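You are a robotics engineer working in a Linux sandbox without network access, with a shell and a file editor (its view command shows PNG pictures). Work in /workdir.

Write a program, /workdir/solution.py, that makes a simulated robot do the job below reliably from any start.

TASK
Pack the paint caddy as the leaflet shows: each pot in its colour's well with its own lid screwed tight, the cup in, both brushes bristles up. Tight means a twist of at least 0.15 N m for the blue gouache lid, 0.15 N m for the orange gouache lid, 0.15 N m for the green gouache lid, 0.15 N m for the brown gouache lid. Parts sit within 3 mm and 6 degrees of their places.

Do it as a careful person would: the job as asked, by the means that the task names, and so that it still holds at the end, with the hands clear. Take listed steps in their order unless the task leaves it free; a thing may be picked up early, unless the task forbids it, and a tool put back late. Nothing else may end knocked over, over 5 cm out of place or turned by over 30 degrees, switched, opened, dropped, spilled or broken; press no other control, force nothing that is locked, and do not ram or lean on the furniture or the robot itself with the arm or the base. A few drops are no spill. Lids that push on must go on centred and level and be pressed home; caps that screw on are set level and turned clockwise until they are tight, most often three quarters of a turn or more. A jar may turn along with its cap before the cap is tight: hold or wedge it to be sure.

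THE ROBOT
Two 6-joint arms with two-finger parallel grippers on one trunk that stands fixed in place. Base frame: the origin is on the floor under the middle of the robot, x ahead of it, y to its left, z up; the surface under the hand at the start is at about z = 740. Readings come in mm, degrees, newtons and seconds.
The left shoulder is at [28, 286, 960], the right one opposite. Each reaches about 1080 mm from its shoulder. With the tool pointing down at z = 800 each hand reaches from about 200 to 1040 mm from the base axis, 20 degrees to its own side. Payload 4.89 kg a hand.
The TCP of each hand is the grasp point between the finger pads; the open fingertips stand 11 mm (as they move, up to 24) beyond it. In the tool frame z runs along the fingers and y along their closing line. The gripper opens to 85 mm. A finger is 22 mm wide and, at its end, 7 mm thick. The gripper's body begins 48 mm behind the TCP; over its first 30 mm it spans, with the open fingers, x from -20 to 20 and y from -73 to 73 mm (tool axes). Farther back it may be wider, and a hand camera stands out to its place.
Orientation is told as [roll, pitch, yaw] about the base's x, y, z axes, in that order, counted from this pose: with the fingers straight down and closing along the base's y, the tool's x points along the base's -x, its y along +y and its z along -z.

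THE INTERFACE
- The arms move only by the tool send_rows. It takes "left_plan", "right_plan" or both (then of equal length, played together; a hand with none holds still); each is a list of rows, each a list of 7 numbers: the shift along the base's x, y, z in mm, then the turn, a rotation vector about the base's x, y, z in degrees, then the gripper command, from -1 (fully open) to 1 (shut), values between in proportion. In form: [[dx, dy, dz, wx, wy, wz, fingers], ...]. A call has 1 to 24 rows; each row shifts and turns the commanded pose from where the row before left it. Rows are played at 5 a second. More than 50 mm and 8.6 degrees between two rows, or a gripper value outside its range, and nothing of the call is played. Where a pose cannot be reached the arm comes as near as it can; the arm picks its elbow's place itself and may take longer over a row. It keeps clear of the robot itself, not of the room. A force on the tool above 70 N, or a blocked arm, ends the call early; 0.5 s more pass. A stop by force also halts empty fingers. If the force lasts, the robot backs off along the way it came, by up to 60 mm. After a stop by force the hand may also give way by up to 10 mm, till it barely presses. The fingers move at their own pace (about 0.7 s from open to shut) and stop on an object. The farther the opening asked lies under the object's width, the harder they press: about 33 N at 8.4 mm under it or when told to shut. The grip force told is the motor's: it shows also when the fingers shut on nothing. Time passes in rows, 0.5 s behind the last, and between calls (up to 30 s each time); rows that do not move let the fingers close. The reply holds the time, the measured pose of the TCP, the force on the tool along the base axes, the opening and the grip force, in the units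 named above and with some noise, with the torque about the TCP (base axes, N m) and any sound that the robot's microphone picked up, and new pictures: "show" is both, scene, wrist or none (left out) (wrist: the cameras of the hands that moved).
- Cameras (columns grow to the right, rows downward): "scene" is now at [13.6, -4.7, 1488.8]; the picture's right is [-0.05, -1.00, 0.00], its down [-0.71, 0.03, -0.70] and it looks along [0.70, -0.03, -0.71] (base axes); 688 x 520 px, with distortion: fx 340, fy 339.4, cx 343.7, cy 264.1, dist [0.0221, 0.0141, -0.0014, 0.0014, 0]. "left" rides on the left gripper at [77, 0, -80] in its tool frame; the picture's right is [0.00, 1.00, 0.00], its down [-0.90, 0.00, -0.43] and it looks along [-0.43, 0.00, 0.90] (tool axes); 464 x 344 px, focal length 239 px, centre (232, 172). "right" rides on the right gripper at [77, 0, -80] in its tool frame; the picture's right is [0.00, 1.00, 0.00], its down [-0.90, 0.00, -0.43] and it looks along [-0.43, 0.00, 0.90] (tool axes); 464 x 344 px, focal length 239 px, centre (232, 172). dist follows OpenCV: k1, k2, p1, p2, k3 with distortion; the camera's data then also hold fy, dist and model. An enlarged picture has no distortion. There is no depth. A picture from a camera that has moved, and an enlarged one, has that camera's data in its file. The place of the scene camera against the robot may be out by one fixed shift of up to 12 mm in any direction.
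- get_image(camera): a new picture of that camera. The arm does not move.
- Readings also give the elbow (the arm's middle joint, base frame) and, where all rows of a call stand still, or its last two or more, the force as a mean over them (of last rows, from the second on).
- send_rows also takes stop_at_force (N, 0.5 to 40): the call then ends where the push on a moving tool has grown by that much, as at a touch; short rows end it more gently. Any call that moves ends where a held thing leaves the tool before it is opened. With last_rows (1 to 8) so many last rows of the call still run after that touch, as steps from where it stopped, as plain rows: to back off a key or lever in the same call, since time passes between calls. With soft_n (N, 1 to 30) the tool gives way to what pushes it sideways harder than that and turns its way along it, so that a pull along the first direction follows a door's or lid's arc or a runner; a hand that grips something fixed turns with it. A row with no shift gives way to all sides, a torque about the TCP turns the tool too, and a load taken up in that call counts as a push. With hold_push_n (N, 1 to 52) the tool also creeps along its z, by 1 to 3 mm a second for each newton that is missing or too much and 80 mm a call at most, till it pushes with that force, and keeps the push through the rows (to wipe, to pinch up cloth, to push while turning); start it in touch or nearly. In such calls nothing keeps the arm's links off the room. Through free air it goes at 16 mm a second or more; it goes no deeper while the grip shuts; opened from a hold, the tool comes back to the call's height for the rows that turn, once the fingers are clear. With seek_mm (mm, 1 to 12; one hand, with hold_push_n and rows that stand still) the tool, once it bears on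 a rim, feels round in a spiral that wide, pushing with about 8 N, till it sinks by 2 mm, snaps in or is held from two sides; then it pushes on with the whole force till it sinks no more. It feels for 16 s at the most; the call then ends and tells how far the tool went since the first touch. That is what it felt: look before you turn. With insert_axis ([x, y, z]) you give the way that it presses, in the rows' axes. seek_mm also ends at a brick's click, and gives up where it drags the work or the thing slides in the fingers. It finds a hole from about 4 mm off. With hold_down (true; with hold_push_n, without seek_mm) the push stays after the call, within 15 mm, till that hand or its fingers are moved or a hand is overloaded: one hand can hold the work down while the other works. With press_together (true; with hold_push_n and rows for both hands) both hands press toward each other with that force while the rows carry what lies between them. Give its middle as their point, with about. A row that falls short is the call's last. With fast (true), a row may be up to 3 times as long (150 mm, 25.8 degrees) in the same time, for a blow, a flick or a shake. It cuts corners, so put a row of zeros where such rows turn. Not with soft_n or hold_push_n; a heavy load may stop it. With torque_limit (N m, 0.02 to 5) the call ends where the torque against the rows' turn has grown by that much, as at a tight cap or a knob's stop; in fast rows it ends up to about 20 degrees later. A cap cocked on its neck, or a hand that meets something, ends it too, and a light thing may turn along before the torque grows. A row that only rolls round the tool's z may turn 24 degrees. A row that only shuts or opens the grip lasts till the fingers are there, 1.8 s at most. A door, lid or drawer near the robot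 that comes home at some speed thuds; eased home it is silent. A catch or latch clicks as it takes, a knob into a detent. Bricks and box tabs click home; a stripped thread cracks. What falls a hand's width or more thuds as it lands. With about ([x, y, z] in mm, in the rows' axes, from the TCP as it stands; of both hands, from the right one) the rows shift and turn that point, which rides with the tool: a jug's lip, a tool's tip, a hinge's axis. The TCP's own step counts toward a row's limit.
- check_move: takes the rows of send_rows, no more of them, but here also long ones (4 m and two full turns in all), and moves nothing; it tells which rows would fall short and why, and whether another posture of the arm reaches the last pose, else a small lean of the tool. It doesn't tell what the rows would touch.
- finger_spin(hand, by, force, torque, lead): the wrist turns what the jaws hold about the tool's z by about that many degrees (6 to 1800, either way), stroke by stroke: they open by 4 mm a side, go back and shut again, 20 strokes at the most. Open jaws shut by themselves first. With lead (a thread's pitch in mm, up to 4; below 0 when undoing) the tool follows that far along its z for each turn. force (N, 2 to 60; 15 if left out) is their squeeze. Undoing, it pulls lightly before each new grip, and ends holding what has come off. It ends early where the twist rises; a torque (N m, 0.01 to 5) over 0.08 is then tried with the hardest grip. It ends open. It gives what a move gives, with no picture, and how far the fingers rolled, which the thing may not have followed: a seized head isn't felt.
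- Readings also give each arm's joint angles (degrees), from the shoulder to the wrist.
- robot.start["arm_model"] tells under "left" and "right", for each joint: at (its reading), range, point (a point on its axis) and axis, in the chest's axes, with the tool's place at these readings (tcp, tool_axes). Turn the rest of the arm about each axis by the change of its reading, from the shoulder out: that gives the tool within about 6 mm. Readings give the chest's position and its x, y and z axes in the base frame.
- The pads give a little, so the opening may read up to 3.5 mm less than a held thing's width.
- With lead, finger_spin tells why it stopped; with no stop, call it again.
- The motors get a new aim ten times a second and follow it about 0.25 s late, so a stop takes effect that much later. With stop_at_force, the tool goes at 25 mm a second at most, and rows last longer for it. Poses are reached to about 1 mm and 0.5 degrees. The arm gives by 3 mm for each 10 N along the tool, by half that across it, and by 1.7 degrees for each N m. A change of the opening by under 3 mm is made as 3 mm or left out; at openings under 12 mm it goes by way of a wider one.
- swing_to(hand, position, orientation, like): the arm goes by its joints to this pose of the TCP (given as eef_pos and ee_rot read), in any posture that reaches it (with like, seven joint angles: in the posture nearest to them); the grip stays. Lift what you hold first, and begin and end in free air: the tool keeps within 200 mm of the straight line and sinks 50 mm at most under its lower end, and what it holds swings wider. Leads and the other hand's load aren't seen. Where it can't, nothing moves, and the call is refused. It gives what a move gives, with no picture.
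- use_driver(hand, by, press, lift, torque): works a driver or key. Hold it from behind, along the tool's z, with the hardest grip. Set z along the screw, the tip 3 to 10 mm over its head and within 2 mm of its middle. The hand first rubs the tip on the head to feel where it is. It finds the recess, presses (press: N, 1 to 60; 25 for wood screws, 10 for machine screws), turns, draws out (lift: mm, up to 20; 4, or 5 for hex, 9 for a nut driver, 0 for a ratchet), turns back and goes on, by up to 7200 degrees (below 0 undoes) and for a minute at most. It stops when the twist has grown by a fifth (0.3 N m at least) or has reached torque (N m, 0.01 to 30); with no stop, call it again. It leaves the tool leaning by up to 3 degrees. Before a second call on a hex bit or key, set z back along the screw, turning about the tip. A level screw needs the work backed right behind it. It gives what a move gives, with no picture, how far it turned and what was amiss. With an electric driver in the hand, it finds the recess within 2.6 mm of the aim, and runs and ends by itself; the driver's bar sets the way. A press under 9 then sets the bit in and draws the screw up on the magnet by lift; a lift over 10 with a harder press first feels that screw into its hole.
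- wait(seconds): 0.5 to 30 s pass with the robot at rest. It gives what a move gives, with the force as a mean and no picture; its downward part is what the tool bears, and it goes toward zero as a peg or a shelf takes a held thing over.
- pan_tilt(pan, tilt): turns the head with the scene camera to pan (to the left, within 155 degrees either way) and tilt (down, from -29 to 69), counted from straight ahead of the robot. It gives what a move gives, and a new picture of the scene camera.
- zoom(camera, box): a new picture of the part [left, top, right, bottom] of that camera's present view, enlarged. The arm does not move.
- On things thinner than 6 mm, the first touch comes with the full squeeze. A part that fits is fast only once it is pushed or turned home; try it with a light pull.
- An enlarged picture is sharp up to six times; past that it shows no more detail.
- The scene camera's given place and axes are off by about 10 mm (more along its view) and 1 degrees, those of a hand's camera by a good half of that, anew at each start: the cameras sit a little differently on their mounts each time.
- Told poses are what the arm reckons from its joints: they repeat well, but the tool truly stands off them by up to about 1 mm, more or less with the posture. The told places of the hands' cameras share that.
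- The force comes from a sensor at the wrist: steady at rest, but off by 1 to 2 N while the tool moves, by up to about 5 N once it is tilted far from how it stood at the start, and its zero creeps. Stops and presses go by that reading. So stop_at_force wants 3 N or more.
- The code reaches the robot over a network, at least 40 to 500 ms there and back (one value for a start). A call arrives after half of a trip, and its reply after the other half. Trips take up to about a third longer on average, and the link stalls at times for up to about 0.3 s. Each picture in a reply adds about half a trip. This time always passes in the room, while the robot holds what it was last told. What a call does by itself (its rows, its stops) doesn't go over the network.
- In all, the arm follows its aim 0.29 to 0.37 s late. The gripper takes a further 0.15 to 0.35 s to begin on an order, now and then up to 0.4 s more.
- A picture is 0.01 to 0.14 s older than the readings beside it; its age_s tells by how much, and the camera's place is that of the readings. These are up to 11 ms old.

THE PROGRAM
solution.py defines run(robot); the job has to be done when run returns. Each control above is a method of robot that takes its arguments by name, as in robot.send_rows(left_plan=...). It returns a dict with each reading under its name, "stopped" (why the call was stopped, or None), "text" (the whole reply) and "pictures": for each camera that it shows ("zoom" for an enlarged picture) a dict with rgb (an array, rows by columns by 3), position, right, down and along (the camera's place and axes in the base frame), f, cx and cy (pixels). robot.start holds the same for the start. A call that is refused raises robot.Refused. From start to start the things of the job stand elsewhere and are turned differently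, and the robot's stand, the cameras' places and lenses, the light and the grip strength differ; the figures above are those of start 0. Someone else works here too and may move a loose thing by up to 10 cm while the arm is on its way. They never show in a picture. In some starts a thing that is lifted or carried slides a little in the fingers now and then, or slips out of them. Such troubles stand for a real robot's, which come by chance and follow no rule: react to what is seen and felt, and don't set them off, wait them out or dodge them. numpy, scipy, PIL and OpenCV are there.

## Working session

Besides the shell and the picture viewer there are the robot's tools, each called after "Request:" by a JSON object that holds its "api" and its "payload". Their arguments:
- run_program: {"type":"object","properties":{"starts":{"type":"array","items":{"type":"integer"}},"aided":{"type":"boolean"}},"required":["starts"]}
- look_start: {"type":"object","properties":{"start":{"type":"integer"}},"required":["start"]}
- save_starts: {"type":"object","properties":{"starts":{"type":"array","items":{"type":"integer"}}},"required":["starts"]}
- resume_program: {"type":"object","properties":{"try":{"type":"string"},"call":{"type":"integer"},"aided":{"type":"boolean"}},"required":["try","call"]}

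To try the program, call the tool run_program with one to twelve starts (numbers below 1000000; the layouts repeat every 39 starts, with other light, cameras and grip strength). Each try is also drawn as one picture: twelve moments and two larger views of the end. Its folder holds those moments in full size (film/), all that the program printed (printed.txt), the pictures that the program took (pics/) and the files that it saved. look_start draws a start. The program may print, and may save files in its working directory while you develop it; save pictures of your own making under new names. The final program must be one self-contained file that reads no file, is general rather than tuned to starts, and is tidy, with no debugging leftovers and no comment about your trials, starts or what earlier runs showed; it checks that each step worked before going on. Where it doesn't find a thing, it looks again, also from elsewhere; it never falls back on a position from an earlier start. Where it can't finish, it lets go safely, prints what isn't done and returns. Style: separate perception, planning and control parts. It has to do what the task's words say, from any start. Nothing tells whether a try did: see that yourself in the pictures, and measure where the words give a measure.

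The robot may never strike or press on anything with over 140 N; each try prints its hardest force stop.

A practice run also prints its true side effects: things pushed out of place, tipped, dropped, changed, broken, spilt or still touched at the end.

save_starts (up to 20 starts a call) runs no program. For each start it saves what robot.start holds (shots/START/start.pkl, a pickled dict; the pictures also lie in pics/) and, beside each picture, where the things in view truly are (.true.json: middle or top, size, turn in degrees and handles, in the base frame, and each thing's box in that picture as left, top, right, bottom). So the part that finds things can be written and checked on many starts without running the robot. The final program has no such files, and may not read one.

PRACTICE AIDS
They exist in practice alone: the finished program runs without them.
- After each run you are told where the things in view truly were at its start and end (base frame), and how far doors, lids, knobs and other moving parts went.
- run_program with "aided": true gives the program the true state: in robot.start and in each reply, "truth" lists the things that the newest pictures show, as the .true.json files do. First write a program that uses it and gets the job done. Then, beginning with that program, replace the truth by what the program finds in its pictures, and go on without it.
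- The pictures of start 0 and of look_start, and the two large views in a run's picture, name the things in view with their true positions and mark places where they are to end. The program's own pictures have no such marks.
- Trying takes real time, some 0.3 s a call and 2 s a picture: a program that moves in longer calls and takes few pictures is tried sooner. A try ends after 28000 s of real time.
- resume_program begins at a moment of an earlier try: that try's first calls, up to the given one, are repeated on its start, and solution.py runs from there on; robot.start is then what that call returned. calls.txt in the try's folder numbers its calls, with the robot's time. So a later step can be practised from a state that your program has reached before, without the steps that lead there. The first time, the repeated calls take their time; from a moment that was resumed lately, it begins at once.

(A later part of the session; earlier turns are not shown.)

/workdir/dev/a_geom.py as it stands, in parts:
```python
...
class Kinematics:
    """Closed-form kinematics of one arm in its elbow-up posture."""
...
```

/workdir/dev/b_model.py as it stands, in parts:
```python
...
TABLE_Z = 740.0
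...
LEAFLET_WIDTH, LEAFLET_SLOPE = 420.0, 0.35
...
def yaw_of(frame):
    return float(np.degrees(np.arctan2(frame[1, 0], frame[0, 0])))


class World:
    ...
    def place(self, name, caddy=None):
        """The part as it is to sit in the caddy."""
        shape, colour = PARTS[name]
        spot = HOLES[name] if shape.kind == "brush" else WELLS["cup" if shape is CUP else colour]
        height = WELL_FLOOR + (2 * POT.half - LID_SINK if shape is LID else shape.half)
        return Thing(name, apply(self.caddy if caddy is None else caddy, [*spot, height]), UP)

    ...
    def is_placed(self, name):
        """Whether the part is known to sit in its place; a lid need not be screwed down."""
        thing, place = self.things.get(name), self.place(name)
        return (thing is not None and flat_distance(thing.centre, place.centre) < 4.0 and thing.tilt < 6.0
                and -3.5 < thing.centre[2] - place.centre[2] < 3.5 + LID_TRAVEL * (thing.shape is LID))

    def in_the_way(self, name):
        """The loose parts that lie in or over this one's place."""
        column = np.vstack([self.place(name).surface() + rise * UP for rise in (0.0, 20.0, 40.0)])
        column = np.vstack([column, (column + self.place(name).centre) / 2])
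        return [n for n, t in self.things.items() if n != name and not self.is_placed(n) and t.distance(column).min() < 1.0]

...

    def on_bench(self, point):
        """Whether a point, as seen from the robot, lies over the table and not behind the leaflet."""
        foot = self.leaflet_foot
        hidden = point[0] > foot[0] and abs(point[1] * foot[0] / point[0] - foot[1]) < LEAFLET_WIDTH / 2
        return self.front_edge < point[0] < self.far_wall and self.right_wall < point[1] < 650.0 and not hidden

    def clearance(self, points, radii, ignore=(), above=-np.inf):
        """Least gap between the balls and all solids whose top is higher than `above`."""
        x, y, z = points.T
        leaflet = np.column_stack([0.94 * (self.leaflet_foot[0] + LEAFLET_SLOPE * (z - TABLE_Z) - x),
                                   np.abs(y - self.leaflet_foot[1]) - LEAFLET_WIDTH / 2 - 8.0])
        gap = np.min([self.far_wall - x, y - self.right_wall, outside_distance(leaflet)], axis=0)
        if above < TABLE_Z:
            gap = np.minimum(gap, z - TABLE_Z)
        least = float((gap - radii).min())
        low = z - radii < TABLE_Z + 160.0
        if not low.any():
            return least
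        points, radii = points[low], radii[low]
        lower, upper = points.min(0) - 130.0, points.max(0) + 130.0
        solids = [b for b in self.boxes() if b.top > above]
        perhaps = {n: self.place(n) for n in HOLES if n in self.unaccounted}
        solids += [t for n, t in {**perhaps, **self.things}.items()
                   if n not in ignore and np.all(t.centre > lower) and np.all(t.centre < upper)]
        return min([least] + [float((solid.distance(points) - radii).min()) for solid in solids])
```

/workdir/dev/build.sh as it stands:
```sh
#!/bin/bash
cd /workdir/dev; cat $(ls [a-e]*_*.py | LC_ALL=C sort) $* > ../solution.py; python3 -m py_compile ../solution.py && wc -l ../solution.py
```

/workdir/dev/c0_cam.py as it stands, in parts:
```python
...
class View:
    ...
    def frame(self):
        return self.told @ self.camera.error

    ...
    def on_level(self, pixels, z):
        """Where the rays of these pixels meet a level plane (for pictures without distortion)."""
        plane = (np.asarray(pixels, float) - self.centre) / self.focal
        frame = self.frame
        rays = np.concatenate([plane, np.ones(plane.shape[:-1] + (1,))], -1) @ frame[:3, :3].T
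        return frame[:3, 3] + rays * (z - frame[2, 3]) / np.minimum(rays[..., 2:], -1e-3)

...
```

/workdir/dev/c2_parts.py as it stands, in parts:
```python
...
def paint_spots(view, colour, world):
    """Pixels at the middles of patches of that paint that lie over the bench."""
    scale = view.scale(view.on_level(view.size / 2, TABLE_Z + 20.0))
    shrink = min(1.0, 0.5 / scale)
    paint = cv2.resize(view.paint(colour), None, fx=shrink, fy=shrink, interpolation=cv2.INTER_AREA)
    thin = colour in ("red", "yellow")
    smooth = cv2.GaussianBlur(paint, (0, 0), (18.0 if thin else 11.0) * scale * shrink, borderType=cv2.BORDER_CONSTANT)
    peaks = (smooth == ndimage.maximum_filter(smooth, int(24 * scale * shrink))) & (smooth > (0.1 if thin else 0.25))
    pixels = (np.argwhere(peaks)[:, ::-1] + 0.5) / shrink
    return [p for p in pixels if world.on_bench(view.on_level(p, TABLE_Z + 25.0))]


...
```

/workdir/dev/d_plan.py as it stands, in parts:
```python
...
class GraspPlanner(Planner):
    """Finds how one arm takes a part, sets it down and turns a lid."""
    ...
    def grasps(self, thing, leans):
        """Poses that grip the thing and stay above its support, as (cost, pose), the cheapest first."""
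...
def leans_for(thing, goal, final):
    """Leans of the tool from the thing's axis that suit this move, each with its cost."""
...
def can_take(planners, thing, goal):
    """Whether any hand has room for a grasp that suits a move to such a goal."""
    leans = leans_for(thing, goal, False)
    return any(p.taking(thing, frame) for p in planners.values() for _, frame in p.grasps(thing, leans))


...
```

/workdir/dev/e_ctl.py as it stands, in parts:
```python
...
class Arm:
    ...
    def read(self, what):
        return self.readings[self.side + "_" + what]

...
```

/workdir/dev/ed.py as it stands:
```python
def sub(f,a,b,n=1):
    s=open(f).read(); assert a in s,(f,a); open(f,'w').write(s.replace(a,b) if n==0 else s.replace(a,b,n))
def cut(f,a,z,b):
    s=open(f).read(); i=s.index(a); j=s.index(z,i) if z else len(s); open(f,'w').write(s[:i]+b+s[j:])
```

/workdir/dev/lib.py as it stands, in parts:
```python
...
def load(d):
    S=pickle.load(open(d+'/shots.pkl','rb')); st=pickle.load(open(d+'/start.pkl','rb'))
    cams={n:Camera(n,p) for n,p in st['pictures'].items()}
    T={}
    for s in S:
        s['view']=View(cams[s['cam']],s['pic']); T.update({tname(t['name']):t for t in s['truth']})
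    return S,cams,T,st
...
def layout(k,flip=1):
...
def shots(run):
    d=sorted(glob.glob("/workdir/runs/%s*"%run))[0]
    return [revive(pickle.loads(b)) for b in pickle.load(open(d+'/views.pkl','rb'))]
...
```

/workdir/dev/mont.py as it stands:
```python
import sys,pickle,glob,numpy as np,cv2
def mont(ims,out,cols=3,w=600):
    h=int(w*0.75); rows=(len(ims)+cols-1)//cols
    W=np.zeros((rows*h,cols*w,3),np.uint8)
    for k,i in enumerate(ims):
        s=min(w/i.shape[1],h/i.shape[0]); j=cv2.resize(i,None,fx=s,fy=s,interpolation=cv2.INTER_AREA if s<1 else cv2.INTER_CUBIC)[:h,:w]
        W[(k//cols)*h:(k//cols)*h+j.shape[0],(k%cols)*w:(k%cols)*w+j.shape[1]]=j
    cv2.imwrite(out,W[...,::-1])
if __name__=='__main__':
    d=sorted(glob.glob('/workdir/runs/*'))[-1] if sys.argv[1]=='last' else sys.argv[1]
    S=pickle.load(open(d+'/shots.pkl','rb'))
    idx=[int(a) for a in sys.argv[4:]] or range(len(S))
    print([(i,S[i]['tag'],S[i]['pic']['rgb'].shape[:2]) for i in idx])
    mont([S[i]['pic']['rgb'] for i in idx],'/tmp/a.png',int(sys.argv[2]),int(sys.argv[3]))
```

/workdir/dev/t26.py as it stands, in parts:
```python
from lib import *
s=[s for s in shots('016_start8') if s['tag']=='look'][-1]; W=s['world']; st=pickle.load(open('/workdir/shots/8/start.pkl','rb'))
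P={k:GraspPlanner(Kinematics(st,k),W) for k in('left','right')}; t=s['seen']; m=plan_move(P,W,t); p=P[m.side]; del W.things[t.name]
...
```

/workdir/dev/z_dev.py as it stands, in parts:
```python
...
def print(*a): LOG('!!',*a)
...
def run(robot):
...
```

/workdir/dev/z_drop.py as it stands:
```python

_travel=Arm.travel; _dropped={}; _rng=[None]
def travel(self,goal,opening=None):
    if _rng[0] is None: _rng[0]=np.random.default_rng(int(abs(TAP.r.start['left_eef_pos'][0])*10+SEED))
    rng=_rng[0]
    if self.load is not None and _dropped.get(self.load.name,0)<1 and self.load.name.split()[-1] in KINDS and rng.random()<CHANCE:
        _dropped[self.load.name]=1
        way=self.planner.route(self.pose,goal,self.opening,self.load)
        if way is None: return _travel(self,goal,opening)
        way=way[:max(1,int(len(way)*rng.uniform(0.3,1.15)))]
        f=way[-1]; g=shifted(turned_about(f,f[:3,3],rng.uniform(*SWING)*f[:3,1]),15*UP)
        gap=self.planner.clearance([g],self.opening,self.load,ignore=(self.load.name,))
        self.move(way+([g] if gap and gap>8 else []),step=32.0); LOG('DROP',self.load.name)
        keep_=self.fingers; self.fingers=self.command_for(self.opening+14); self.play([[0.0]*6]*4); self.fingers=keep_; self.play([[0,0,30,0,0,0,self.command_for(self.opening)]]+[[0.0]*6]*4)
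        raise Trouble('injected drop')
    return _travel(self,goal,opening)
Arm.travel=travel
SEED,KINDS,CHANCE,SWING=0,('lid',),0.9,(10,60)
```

View /tmp/s.png

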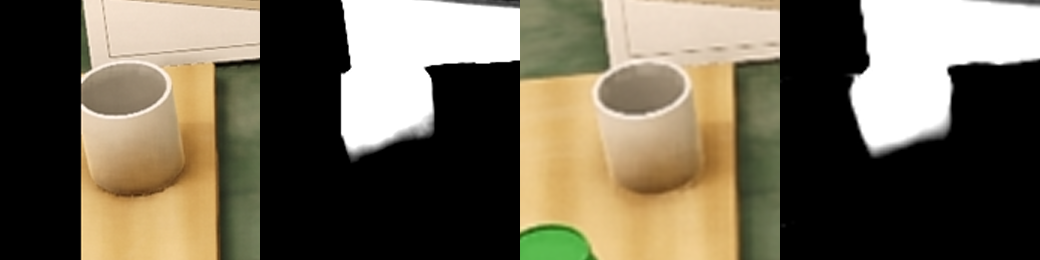

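```bash
cd /workdir/dev; cat > /tmp/p.py <<'E'
from ed import *
cut('b_model.py','    def on_bench(','    def clearance(','''    def on_bench(self, points):
        """Whether points, as seen from the robot, lie over the table and not behind the leaflet."""
        x, y, foot = points[..., 0], points[..., 1], self.leaflet_foot
        hidden = (x > foot[0]) & (np.abs(y * foot[0] - foot[1] * x) < x * LEAFLET_WIDTH / 2)
        return (self.front_edge < x) & (x < self.far_wall) & (self.right_wall < y) & (y < 650.0) & ~hidden

''')
sub('c2_parts.py','''    thin = colour in ("red", "yellow")
''','''    cells = (np.dstack(np.indices(paint.shape)[::-1]) + 0.5) / shrink
    paint = np.where(world.on_bench(view.on_level(cells, TABLE_Z)), paint, 0.3 * paint)
    thin = colour in ("red", "yellow")
''')
E
PYTHONPATH=. python3 /tmp/p.py; python3 t36.py 022_start1 cup 60 72; grep -n "on_bench" *_*.py | grep -v "^t" | cut -c1-150; cat t14.py c3_bench.py
```

```text
66 scale 1.41 2 spots 1 near [(0.49, array([3., 0., 0.]), 0)] true fit 0.66
67 scale 0.72 2 spots 1 near [(0.58, array([3., 0., 0.]), 0)] true fit 0.64
[0.92 1.   1.09]
b_model.py:206:    def on_bench(self, points):
c2_parts.py:231:    paint = np.where(world.on_bench(view.on_level(cells, TABLE_Z)), paint, 0.3 * paint)
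c2_parts.py:236:    return [p for p in pixels if world.on_bench(view.on_level(p, TABLE_Z + 25.0))]
c2_parts.py:265:    return [p for p in points if world.on_bench(p)][:count]
from lib import *
import time
sc={}
for d in DIRS[int(sys.argv[1])::2]:
    S,cams,T,W0=prep(d); t0=time.time()
    W=World(); W.caddy=W0.caddy; tiles=[s['view'] for s in S if s['tag']=='tile']; zs=[s['view'] for s in S if s['cam']=='scene' and s['tag'] not in('whole',)]
    measure_bench(S[0]['view'],W); W.boards=find_boards(tiles,W)
    be=[np.append(b.frame[:2,3]-min(W0.boards,key=lambda q:flat_distance(q.frame[:3,3],b.frame[:3,3])).frame[:2,3],yaw_of(b.frame)) for b in W.boards]
    print(d[-7:],W.leaflet_foot-T['paint caddy leaflet']['centre'][:2],'far %.0f right %.0f front %.0f'%(W.far_wall-T['thick brush']['centre'][0],W.right_wall-T['thick brush']['centre'][1],W.front_edge-T['thick brush']['centre'][0]),*be,'%.1fs'%(time.time()-t0))
    found=[]
    for n,(sh,col) in PARTS.items():
        pts=[]
        for v in tiles:
            for p in paint_spots(v,col,W):
                q=v.on_level(p,765)
                if all(flat_distance(q,r)>12 for r in pts): pts.append(q)
        for q in pts:
            v=max(zs,key=lambda v:(v.inside(v.project(cube(q,45))).all(),v.scale(q)))
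            r=best_fit([v],guesses(v,n,v.project(q),W),W)
            if r[1]: found.append(r)
    ch=pick_out(found,W)
    for n in PARTS:
        if n not in ch: print('   MISSING',n); continue
        t=ch[n]; e=t.centre-T[n]['centre']; s_=[f[0] for f in found if f[1] is t][0]
        oth=max([f[0] for f in found if f[1].name==n and flat_distance(f[1].centre,T[n]['centre'])>30],default=0); sc.setdefault(t.shape.kind,[]).append((s_,oth,*e))
        if np.abs(e).max()>4 or abs(t.tilt-T[n]['tilt'])>6 or s_-oth<0.1: print('   ',n,'%.2f/%.2f'%(s_,oth),e,'%.0f/%d'%(t.tilt,T[n]['tilt']))
print(time.time()-t0)
for k,v in sc.items(): v=np.array(v); print(k,np.percentile(v[:,0],[0,10,50]),np.percentile(v[:,1],[50,90,100]),v[:,2:].std(0))


# ======================================================================================
# Perception: the bench
# ======================================================================================

BENCH_LOWER, BENCH_UPPER = np.array([250.0, -900.0]), np.array([1500.0, 650.0])
TABLE_RIM = 18.0


def measure_bench(view, world):
    """Sets where the table's free top ends: at its front edge, at the leaflet and at the walls."""
    top = TopView(BENCH_LOWER, BENCH_UPPER, 4.0)
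    table = ndimage.binary_closing(top.lay([view], TABLE_Z, lambda v: v.paint("table")) > 0.5)
    labels, _ = ndimage.label(ndimage.binary_opening(table, iterations=3))
    areas = np.where(labels > 0, np.bincount(labels.ravel())[labels], 0)
    main, patches = areas == areas.max(), areas * top.cell ** 2 > 2500.0
    x, y = top.grid[..., 0], top.grid[..., 1]
    aside = np.abs(y[0] - world.caddy[1, 3])
    world.front_edge = float(np.median(np.where(main, x, np.inf).min(0)[aside < 400.0]))
    depths = np.where(patches, x, 0.0).max(0)
    foot = max(float(np.percentile(depths[aside < 130.0], 70)) - 6.0, world.caddy[0, 3] + 100.0)
    paper = top.lay([view], TABLE_Z, lambda v: v.paint("white")) - table
    cover = ndimage.uniform_filter1d(paper[np.abs(x[:, 0] - foot - 25.0) < 12.0].mean(0), int(LEAFLET_WIDTH / top.cell))
    world.leaflet_foot = np.array([foot, y[0, np.argmax(np.where(aside < 200.0, cover, -1.0))]])
    world.far_wall = max(float(np.percentile(depths, 85)) - 5.0, foot)
    rows = (x[:, 0] > world.front_edge + 40.0) & (x[:, 0] < foot)
    world.right_wall = float(np.percentile(np.where(patches, y, BENCH_UPPER[1]).min(1)[rows], 40)) - TABLE_RIM


def find_boards(views, world):
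    """The two wooden boards beside the caddy."""
    top = TopView([world.front_edge, world.right_wall], [world.far_wall, BENCH_UPPER[1]], 2.0)
    level = TABLE_Z + BOARD_SIZE[2]
    bright = np.median(np.concatenate([v.tone[..., 0][v.paint("wood") > 0.9] for v in views]))
    wood = top.lay(views, level, lambda v: v.paint("wood") * ramp(v.tone[..., 0] / bright, 0.7, 0.82))
    table = top.lay(views, level, lambda v: v.paint("table"))
    points = np.dstack([top.grid, np.full(wood.shape, level)])
    evidence = (wood - table) * (Box(world.caddy, CADDY_SIZE).distance(points) > 8.0)
    reach = np.stack(np.meshgrid(*[np.arange(-110, 111) * top.cell] * 2, [1.0], indexing="ij"), -1)[:, :, 0]
    boards = []
    for side in (1.0, -1.0):
        best = (0.25, None)
        for yaw in np.arange(-8.0, 8.1, 1.0):
            depth = outside_distance(np.abs(reach @ turn([0, 0, yaw]))[..., :2] - np.array(BOARD_SIZE[:2]) / 2)
            kernel = (np.clip(-depth, -1.0, 1.0) * (np.abs(depth) < 20.0)).astype(np.float32)
            fit = cv2.filter2D(evidence.astype(np.float32), -1, kernel / np.abs(kernel).sum(), borderType=cv2.BORDER_CONSTANT)
            fit *= side * (top.grid[..., 1] - world.caddy[1, 3]) > 120.0
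            row, column = np.unravel_index(np.argmax(fit), fit.shape)
            if fit[row, column] > best[0]:
                best = (fit[row, column], Box(level_frame(*top.point(row, column), yaw), BOARD_SIZE))
        boards += [best[1]] if best[1] else []
    return boards


def rack_under(brush):
    """The rails and stops that carry a brush which lies on the rack."""
    yaw = np.degrees(np.arctan2(brush.axis[1], brush.axis[0]))
    frames = [level_frame(*(brush.centre + offset * brush.axis)[:2], yaw, TABLE_Z + BOARD_SIZE[2]) for offset in RAIL_OFFSETS]
    return [Box(frame, size) for frame in frames for size in (RAIL_SIZE, STOP_SIZE)]
```

```bash
cd /workdir/dev; python3 - <<'E'
from ed import *
sub('c2_parts.py','''    cells = (np.dstack(np.indices(paint.shape)[::-1]) + 0.5) / shrink
    paint = np.where(world.on_bench(view.on_level(cells, TABLE_Z)), paint, 0.3 * paint)
''','''    if colour == "white":  # the leaflet is white too
        cells = (np.dstack(np.indices(paint.shape)[::-1]) + 0.5) / shrink
        paint = np.where(world.on_bench(view.on_level(cells, TABLE_Z)), paint, 0.3 * paint)
''')
sub('z_drop.py',"SEED,KINDS,CHANCE,SWING=0,('lid',),0.9,(10,60)","SEED,KINDS,CHANCE,SWING=0,('lid',),0.9,(10,60)\n_run2=run\ndef run(robot):\n    global KINDS,CHANCE,SWING\n    if abs(robot.start['left_eef_pos'][0]-S8)>0.3: KINDS,CHANCE,SWING=('pot','lid','cup','brush'),0.6,(0,50)\n    _run2(robot)\nS8=%f"%__import__('pickle').load(open('/workdir/shots/8/start.pkl','rb'))['left_eef_pos'][0])
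E
./build.sh z_dev.py z_drop.py; cat > lg2.py <<'E'
"""one line per drop: what came of it"""
import sys,glob,re
for r in sys.argv[1:]:
  for d in sorted(glob.glob('/workdir/runs/%s*'%r)):
    L=open(d+'/log.txt').read().split('\n'); print('==',d.split('/')[-1],L[-2][:70]); out=[]; prev=None
    for l in L:
        l=re.sub(' +',' ',l.strip()); n=l.split(' ')[0]; x=None
        if 'DROP' in l: x='\n'+n+' DROP '+l.split('DROP ')[1]
        elif 'left the tool' in l and '!!' in l: x='\n'+n+' REAL DROP'
        elif '!!' in l and 'injected' not in l and 'packed' not in l: x=n+' '+l.split('!! ')[1].replace('Trouble: ','!').replace('the ','')[:45]
        elif 'examine' in l:
            v=re.findall(r'\[([-\d. ]+)\]',l); nm=l.split('examine ')[1].split(' [')[0].replace(' None','')
            if v: v=[float(a) for a in v[0].split()]; x='ex %s e%.0f t%.0f/%.0f'%(nm,max(map(abs,v[:3])),v[3],v[-1])
            else: x='ex %s None'%nm
        elif 'insert False' in l: x=n+' insertFalse'
        elif 'STOP' in l and 'left the tool' not in l: x=n+' '+l[l.index('STOP'):][:70]
        elif 'Error' in l: x=l
        if x and x==prev: out[-1]+='+'
        elif x: out.append(x)
        prev=x or prev
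    print(' | '.join(out))
E
```

```text
2322 ../solution.py
```

Request:
{"api": "run_program", "payload": {"starts": [8,1,6,12,20,23], "aided": true}}

```text
start 8: the program ran to its end; ended at 1440 s after 672 calls; force stops 0; side effects: none; picture: runs/023_start8/film.png
truly, at the start (base frame, mm): wooden paint caddy middle [836.0, -79.0, 758.0], turned -90.0 degrees; blue gouache pot middle [964.0, -1.0, 765.0], turned -142.0 degrees; orange gouache pot middle [924.0, 253.0, 777.0], turned -45.0 degrees; green gouache pot middle [702.0, -108.0, 765.0], turned -128.0 degrees; brown gouache pot middle [759.0, 138.0, 777.0], turned 71.0 degrees; white brush cup middle [981.0, 157.0, 775.0], turned -143.0 degrees; thick stencil brush middle [913.0, -265.0, 770.0], turned -90.0 degrees; thin stencil brush middle [913.0, -325.0, 768.0], turned -90.0 degrees; blue gouache lid middle [710.0, -338.0, 757.0], turned -89.0 degrees; orange gouache lid middle [775.0, -301.0, 758.0], turned -176.0 degrees; green gouache lid middle [564.0, -429.0, 746.0], turned -35.0 degrees; brown gouache lid middle [611.0, -129.0, 746.0], turned -94.0 degrees; paint pot ware board middle [866.0, 232.0, 746.0], turned -94.0 degrees; lid ware board middle [875.0, -360.0, 753.0], turned -90.0 degrees
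truly, at the end (base frame, mm): wooden paint caddy middle [838.0, -78.0, 758.0], turned -90.0 degrees; blue gouache pot middle [801.0, 0.0, 771.0], turned -153.0 degrees; orange gouache pot middle [800.0, -77.0, 771.0], turned -117.0 degrees; green gouache pot middle [800.0, -155.0, 771.0], turned -128.0 degrees; brown gouache pot middle [878.0, 1.0, 771.0], turned 18.0 degrees; white brush cup middle [876.0, -78.0, 769.0], turned -180.0 degrees; thick stencil brush middle [876.0, -139.0, 804.0], turned -34.0 degrees; thin stencil brush middle [876.0, -178.0, 804.0], turned -161.0 degrees; blue gouache lid middle [801.0, 0.0, 793.0], turned 141.0 degrees; orange gouache lid middle [800.0, -77.0, 793.0], turned 35.0 degrees; green gouache lid middle [800.0, -155.0, 793.0], turned -131.0 degrees; brown gouache lid middle [878.0, 1.0, 793.0], turned 62.0 degrees
10 troubles;  672 1438 !! The caddy is packed. clock 1438 calls 672

start 1: the program ran to its end; ended at 2901 s after 1288 calls; force stops 0; side effects: pc brush thin on the floor; picture: runs/023_start1/film.png
truly, at the start (base frame, mm): wooden paint caddy middle [809.0, -85.0, 758.0], turned -90.0 degrees; blue gouache pot middle [994.0, -62.0, 765.0], turned 126.0 degrees; orange gouache pot middle [829.0, 285.0, 777.0], turned -147.0 degrees; green gouache pot middle [842.0, 149.0, 777.0], turned 81.0 degrees; brown gouache pot middle [690.0, 80.0, 765.0], turned -80.0 degrees; white brush cup middle [956.0, 111.0, 775.0], turned 48.0 degrees; thick stencil brush middle [913.0, -265.0, 770.0], turned -90.0 degrees; thin stencil brush middle [913.0, -325.0, 768.0], turned -90.0 degrees; blue gouache lid middle [692.0, -493.0, 746.0], turned 38.0 degrees; orange gouache lid middle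 [593.0, -262.0, 746.0], turned -12.0 degrees; green gouache lid middle [860.0, -485.0, 758.0], turned 82.0 degrees; brown gouache lid middle [784.0, -373.0, 758.0], turned 121.0 degrees; lid ware board middle [875.0, -360.0, 753.0], turned -90.0 degrees; paint pot ware board middle [875.0, 210.0, 746.0], turned -90.0 degrees
truly, at the end (base frame, mm): wooden paint caddy middle [810.0, -85.0, 758.0], turned -90.0 degrees; blue gouache pot middle [773.0, -7.0, 771.0], turned 107.0 degrees; orange gouache pot middle [772.0, -84.0, 771.0], turned 164.0 degrees; green gouache pot middle [771.0, -163.0, 771.0], turned -161.0 degrees; brown gouache pot middle [851.0, -7.0, 771.0], turned -112.0 degrees; white brush cup middle [849.0, -86.0, 769.0], turned 19.0 degrees; thick stencil brush middle [848.0, -146.0, 804.0], turned -9.0 degrees; thin stencil brush middle [399.0, -273.0, 6.0], turned -82.0 degrees; blue gouache lid middle [773.0, -7.0, 793.0], turned -97.0 degrees; orange gouache lid middle [772.0, -84.0, 793.0], turned 166.0 degrees; green gouache lid middle [771.0, -163.0, 793.0], turned -91.0 degrees; brown gouache lid middle [851.0, -7.0, 793.0], turned -58.0 degrees
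11 troubles; 1288 2900 !! Not done: thin brush clock 2900 calls 1288

start 6: the program ran to its end; ended at 1272 s after 525 calls; force stops 0; side effects: none; picture: runs/023_start6/film.png
truly, at the start (base frame, mm): wooden paint caddy middle [824.0, -82.0, 758.0], turned -89.0 degrees; blue gouache pot middle [854.0, 142.0, 777.0], turned 59.0 degrees; orange gouache pot middle [930.0, 279.0, 777.0], turned 100.0 degrees; green gouache pot middle [689.0, -49.0, 765.0], turned 125.0 degrees; brown gouache pot middle [662.0, -148.0, 765.0], turned -162.0 degrees; white brush cup middle [683.0, 129.0, 763.0], turned -139.0 degrees; thick stencil brush middle [900.0, -277.0, 770.0], turned -91.0 degrees; thin stencil brush middle [899.0, -337.0, 768.0], turned -91.0 degrees; blue gouache lid middle [870.0, -474.0, 758.0], turned -94.0 degrees; orange gouache lid middle [714.0, -501.0, 756.0], turned -7.0 degrees; green gouache lid middle [775.0, -249.0, 758.0], turned -10.0 degrees; brown gouache lid middle [889.0, -385.0, 758.0], turned -155.0 degrees
truly, at the end (base frame, mm): wooden paint caddy middle [825.0, -81.0, 758.0], turned -90.0 degrees; blue gouache pot middle [785.0, -3.0, 771.0], turned 7.0 degrees; orange gouache pot middle [785.0, -81.0, 771.0], turned 4.0 degrees; green gouache pot middle [786.0, -159.0, 771.0], turned -87.0 degrees; brown gouache pot middle [864.0, -2.0, 771.0], turned -82.0 degrees; white brush cup middle [864.0, -81.0, 769.0], turned -110.0 degrees; thick stencil brush middle [863.0, -141.0, 804.0], turned 110.0 degrees; thin stencil brush middle [864.0, -182.0, 804.0], turned -167.0 degrees; blue gouache lid middle [785.0, -3.0, 793.0], turned 71.0 degrees; orange gouache lid middle [785.0, -81.0,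 793.0], turned -148.0 degrees; green gouache lid middle [775.0, -249.0, 758.0], turned -10.0 degrees; brown gouache lid middle [864.0, -2.0, 793.0], turned -122.0 degrees
14 troubles;  525 1268 !! Not done: green lid clock 1268 calls 525

start 12: the program ran to its end; ended at 1516 s after 647 calls; force stops 0; side effects: none; picture: runs/023_start12/film.png
truly, at the start (base frame, mm): wooden paint caddy middle [757.0, -69.0, 758.0], turned -89.0 degrees; blue gouache pot middle [959.0, 185.0, 777.0], turned 41.0 degrees; orange gouache pot middle [760.0, 189.0, 777.0], turned -9.0 degrees; green gouache pot middle [642.0, 168.0, 765.0], turned -125.0 degrees; brown gouache pot middle [901.0, -162.0, 765.0], turned 133.0 degrees; white brush cup middle [898.0, -27.0, 763.0], turned -16.0 degrees; thick stencil brush middle [863.0, -265.0, 770.0], turned -90.0 degrees; thin stencil brush middle [863.0, -325.0, 768.0], turned -90.0 degrees; blue gouache lid middle [573.0, -367.0, 746.0], turned 176.0 degrees; orange gouache lid middle [708.0, -482.0, 758.0], turned 91.0 degrees; green gouache lid middle [650.0, -459.0, 754.0], turned -176.0 degrees; brown gouache lid middle [905.0, -378.0, 758.0], turned -62.0 degrees; lid ware board middle [825.0, -360.0, 753.0], turned -90.0 degrees; paint pot ware board middle [825.0, 210.0, 746.0], turned -90.0 degrees
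truly, at the end (base frame, mm): wooden paint caddy middle [759.0, -69.0, 758.0], turned -89.0 degrees; blue gouache pot middle [719.0, 7.0, 771.0], turned 29.0 degrees; orange gouache pot middle [721.0, -70.0, 771.0], turned 50.0 degrees; green gouache pot middle [723.0, -148.0, 771.0], turned 26.0 degrees; brown gouache pot middle [797.0, 10.0, 771.0], turned 98.0 degrees; white brush cup middle [798.0, -68.0, 769.0], turned -33.0 degrees; thick stencil brush middle [799.0, -128.0, 804.0], turned -66.0 degrees; thin stencil brush middle [799.0, -169.0, 804.0], turned 86.0 degrees; blue gouache lid middle [719.0, 7.0, 793.0], turned 111.0 degrees; orange gouache lid middle [721.0, -70.0, 793.0], turned -147.0 degrees; green gouache lid middle [723.0, -148.0, 793.0], turned 22.0 degrees; brown gouache lid middle [797.0, 10.0, 793.0], turned 166.0 degrees
10 troubles;  647 1513 !! The caddy is packed. clock 1513 calls 647

start 20: the program ran to its end; ended at 2170 s after 990 calls; force stops 0; side effects: none; picture: runs/023_start20/film.png
truly, at the start (base frame, mm): wooden paint caddy middle [831.0, -27.0, 758.0], turned -90.0 degrees; blue gouache pot middle [657.0, 221.0, 761.0], turned 87.0 degrees; orange gouache pot middle [824.0, 298.0, 777.0], turned -138.0 degrees; green gouache pot middle [912.0, 319.0, 777.0], turned 126.0 degrees; brown gouache pot middle [685.0, 343.0, 765.0], turned -147.0 degrees; white brush cup middle [702.0, 22.0, 763.0], turned -3.0 degrees; thick stencil brush middle [913.0, -215.0, 770.0], turned -90.0 degrees; thin stencil brush middle [913.0, -275.0, 768.0], turned -90.0 degrees; blue gouache lid middle [1007.0, -295.0, 758.0], turned -88.0 degrees; orange gouache lid middle [566.0, -358.0, 746.0],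 turned 160.0 degrees; green gouache lid middle [759.0, -313.0, 758.0], turned -15.0 degrees; brown gouache lid middle [958.0, -161.0, 754.0], turned 76.0 degrees; paint pot ware board middle [872.0, 282.0, 746.0], turned -89.0 degrees
truly, at the end (base frame, mm): wooden paint caddy middle [832.0, -27.0, 758.0], turned -91.0 degrees; blue gouache pot middle [796.0, 51.0, 771.0], turned 33.0 degrees; orange gouache pot middle [793.0, -27.0, 771.0], turned 100.0 degrees; green gouache pot middle [793.0, -105.0, 771.0], turned 65.0 degrees; brown gouache pot middle [873.0, 51.0, 771.0], turned 128.0 degrees; white brush cup middle [872.0, -28.0, 769.0], turned -62.0 degrees; thick stencil brush middle [870.0, -88.0, 804.0], turned -119.0 degrees; thin stencil brush middle [323.0, -295.0, 455.0], turned -85.0 degrees; blue gouache lid middle [796.0, 51.0, 793.0], turned -173.0 degrees; orange gouache lid middle [793.0, -27.0, 793.0], turned -22.0 degrees; green gouache lid middle [793.0, -105.0, 793.0], turned -110.0 degrees; brown gouache lid middle [873.0, 51.0, 793.0], turned -175.0 degrees
15 troubles;  990 2169 !! Not done: thin brush clock 2169 calls 990

start 23: the program ran to its end; ended at 1123 s after 528 calls; force stops 0; side effects: none; picture: runs/023_start23/film.png
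truly, at the start (base frame, mm): wooden paint caddy middle [835.0, -80.0, 758.0], turned -92.0 degrees; blue gouache pot middle [674.0, -30.0, 765.0], turned -11.0 degrees; orange gouache pot middle [1002.0, -9.0, 765.0], turned 172.0 degrees; green gouache pot middle [976.0, 114.0, 777.0], turned 51.0 degrees; brown gouache pot middle [924.0, 277.0, 777.0], turned 142.0 degrees; white brush cup middle [712.0, 303.0, 775.0], turned 68.0 degrees; thick stencil brush middle [913.0, -265.0, 770.0], turned -90.0 degrees; thin stencil brush middle [913.0, -325.0, 768.0], turned -90.0 degrees; blue gouache lid middle [673.0, -94.0, 746.0], turned -180.0 degrees; orange gouache lid middle [804.0, -395.0, 758.0], turned -169.0 degrees; green gouache lid middle [876.0, -459.0, 758.0], turned 16.0 degrees; brown gouache lid middle [628.0, -244.0, 746.0], turned 105.0 degrees; lid ware board middle [875.0, -360.0, 753.0], turned -90.0 degrees; paint pot ware board middle [869.0, 212.0, 746.0], turned -89.0 degrees
truly, at the end (base frame, mm): wooden paint caddy middle [837.0, -80.0, 758.0], turned -92.0 degrees; blue gouache pot middle [803.0, -1.0, 771.0], turned 4.0 degrees; orange gouache pot middle [799.0, -78.0, 771.0], turned -116.0 degrees; green gouache pot middle [796.0, -157.0, 771.0], turned 10.0 degrees; brown gouache pot middle [880.0, -3.0, 771.0], turned 99.0 degrees; white brush cup middle [876.0, -81.0, 769.0], turned 25.0 degrees; thick stencil brush middle [873.0, -142.0, 804.0], turned -39.0 degrees; thin stencil brush middle [871.0, -182.0, 804.0], turned -114.0 degrees; blue gouache lid middle [803.0, -1.0, 793.0], turned 5.0 degrees; orange gouache lid middle [799.0, -78.0, 793.0], turned 22.0 degrees; green gouache lid middle [796.0, -157.0, 793.0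], turned 151.0 degrees; brown gouache lid middle [880.0, -3.0, 793.0], turned -92.0 degrees
7 troubles;  528 1121 !! The caddy is packed. clock 1121 calls 528
```

```bash
cd /workdir/dev; python3 lg2.py 023 | cut -c1-420
```

```text
== 023_start1 1288 2900 !! Not done: thin brush

98 DROP green pot | ex green pot e1 t124/122 | ex green pot e0 t123/122 | 150 !green pot is not where it was | ex green pot e1 t0/0 | 
231 DROP blue lid | ex blue lid e1 t159/158 | 
444 DROP thick brush | ex thick brush e1 t90/90 | 
485 DROP thin brush | ex thin brush None++++++++++++++++++ | 620 !thin brush is nowhere to be seen | ex thin brush None++++++++++++++++++ | 752 !thin brush is nowhere to be seen | ex thin brush None++++++++++++++++++ | 884 !thin brush is nowhere to be seen | ex thin brush None++++++++++++++++++ | 1016 !thin brush is nowhere to be seen | ex thin brush None++++++++++++++++++ | 1148 !thin brush is nowhere to be seen | e
== 023_start12  647 1513 !! The caddy is packed.

45 DROP brown pot | ex brown pot e1 t0/0 | 
103 DROP orange pot | ex orange pot e1 t90/90 | 
157 DROP green pot | ex green pot e2 t61/60 | ex green pot e2 t57/60 | 
216 DROP brown lid | ex brown lid e2 t0/0 | 
287 DROP blue lid | ex blue lid e1 t180/180 | 
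382 DROP orange lid | ex orange lid e128 t180/18 | ex green lid e0 t19/19 | 
527 DROP cup | ex cup e0 t0/0 | 
567 DROP thick brush | ex thick brush e2 t90/90 | 
608 DROP thin brush | ex thin brush e2 t90/90
== 023_start20  990 2169 !! Not done: thin brush

46 DROP brown pot | ex brown pot e0 t0/0 | ex blue pot e1 t90/90 | 
107 DROP blue pot | ex blue pot e1 t90/90 | 
161 DROP orange pot | ex orange pot e1 t90/90 | 
214 DROP green pot | ex green pot e1 t0/0 | ex brown lid e0 t20/20 | 
258 DROP brown lid | ex brown lid e1 t0/0 | 
316 DROP blue lid | ex blue lid e1 t0/0 | 
431 DROP green lid | ex green lid e1 t0/0 | 
497 DROP cup | ex cup None | ex cup e0 t0/0 | 
565 DROP thin brush | ex thin brush None++++++++ | 637 !no clear way for right hand | ex thin brush None++++++++ | 706 !no clear way for right hand | ex thin brush None++++++++ | 775 !no clear way for right hand | ex thin brush None++++++++ | 844 !no clear way for right hand | ex thin brush None++++++++ | 913 !no clear way for right hand | ex thin brush None++++++++ | 982 !no clear way for right hand | 990 Not done: 
== 023_start23  528 1121 !! The caddy is packed.

78 DROP orange pot | ex orange pot e2 t61/60 | 
129 DROP green pot | ex green pot e2 t90/90 | 
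198 DROP brown lid | ex brown lid e0 t0/0 | 
366 REAL DROP | ex green lid e1 t13/13 | 
430 DROP cup | ex cup e1 t0/0 | 
491 DROP thin brush | ex thin brush e0 t90/90
== 023_start6  525 1268 !! Not done: green lid

43 DROP brown pot | ex brown pot e2 t86/90 | 61 !brown pot is not where it was | 
93 DROP orange pot | ex orange pot e1 t0/0 | 
119 DROP green pot | ex green pot e1 t90/90 | ex brown pot e1 t90/90 | 
211 DROP brown lid | ex brown lid e1 t180/180 | ex orange lid e0 t26/27 | 406 !no grasp on green lid | 
414 DROP thick brush | 422 !no grasp on green lid | 425 !no grasp on green lid | 428 !no grasp on green lid | 431 !no grasp on green lid | 434 !no grasp on green lid | 437 !no grasp on green lid | ex thick brush e2 t90/90 | 
489 DROP thin brush | ex thin brush e1 t90/90 | 525 Not done: green lid
== 023_start8  672 1438 !! The caddy is packed.
75 !orange pot is not where it was | ex orange pot e1 t0/0 | 
128 DROP brown lid | ex brown lid e1 t0/0 | ex blue lid e0 t28/28 | 
227 DROP blue lid | ex blue lid e1 t168/166 | 
322 DROP orange lid | ex orange lid e221 t163/26 | 355 !orange lid is not where it was | 
369 DROP green lid | ex green lid e0 t180/180 | 407 !green lid can't be set down as it is held | ex orange lid e1 t180/180 | ex green lid e0 t90/90 | 
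520 REAL DROP | ex green lid e1 t0/0 | 
638 REAL DROP | ex thin brush e0 t90/90
```

```bash
cd /workdir/dev; grep -E "survey|caddy" ../runs/023_start6/log.txt | sed 's/  */ /g' | cut -c1-150 | head -20; cat > t37.py <<'E'
from lib import *
S=shots('023_start6'); s=[s for s in S if s['n']>400][0]; W=s['world']; print(s['n'],s['tag'])
for n,t in W.things.items():
    if not W.is_placed(n): print(n,t.centre.round(1),round(t.tilt),s['T'][n]['centre'])
print([(b.frame[:2,3].round(),round(yaw_of(b.frame))) for b in W.boards],[(s['T'][n]['centre'],s['T'][n]['yaw']) for n in s['T'] if 'board' in n],W.unaccounted, W.in_the_way('green lid'))
st,_=layout(6); P={k:GraspPlanner(Kinematics(st,k),W) for k in('left','right')}; t=W.things['green lid']
print([(k,len(p.grasps(t,leans_for(t,W.place(t.name),True)))) for k,p in P.items()],can_take(P,t,W.place(t.name)))
E
python3 t37.py
```

```text
 26 46 caddy [823.8 -81.5] -89.38
 36 46 survey all missing [] ('green lid', [10.0, -2.0, -10.0, 0.0, 0.0])
 52 87 survey ['brown pot'] missing []
 68 133 survey ['brown pot'] missing []
 102 205 survey ['orange pot'] missing []
 127 261 survey ['green pot'] missing []
 219 495 survey ['brown lid'] missing []
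 422 1034 survey ['thick brush'] missing []
 497 1210 survey ['thin brush'] missing []
408 look
cup [684.1 129.  762.9] 0 [683.0, 129.0, 763.0]
thick brush [ 901.1 -277.2  770. ] 90 [900.0, -277.0, 770.0]
green lid [ 785.3 -251.3  748.3] 0 [775.0, -249.0, 758.0]
thin brush [ 898.5 -336.7  768. ] 90 [899.0, -337.0, 768.0]
[(array([866., 220.]), 1), (array([ 858., -370.]), -1)] [([866.0, 220.0, 746.0], -89.0), ([861.0, -372.0, 753.0], -91.0)] {} []
[('left', 88), ('right', 2273)] False
```

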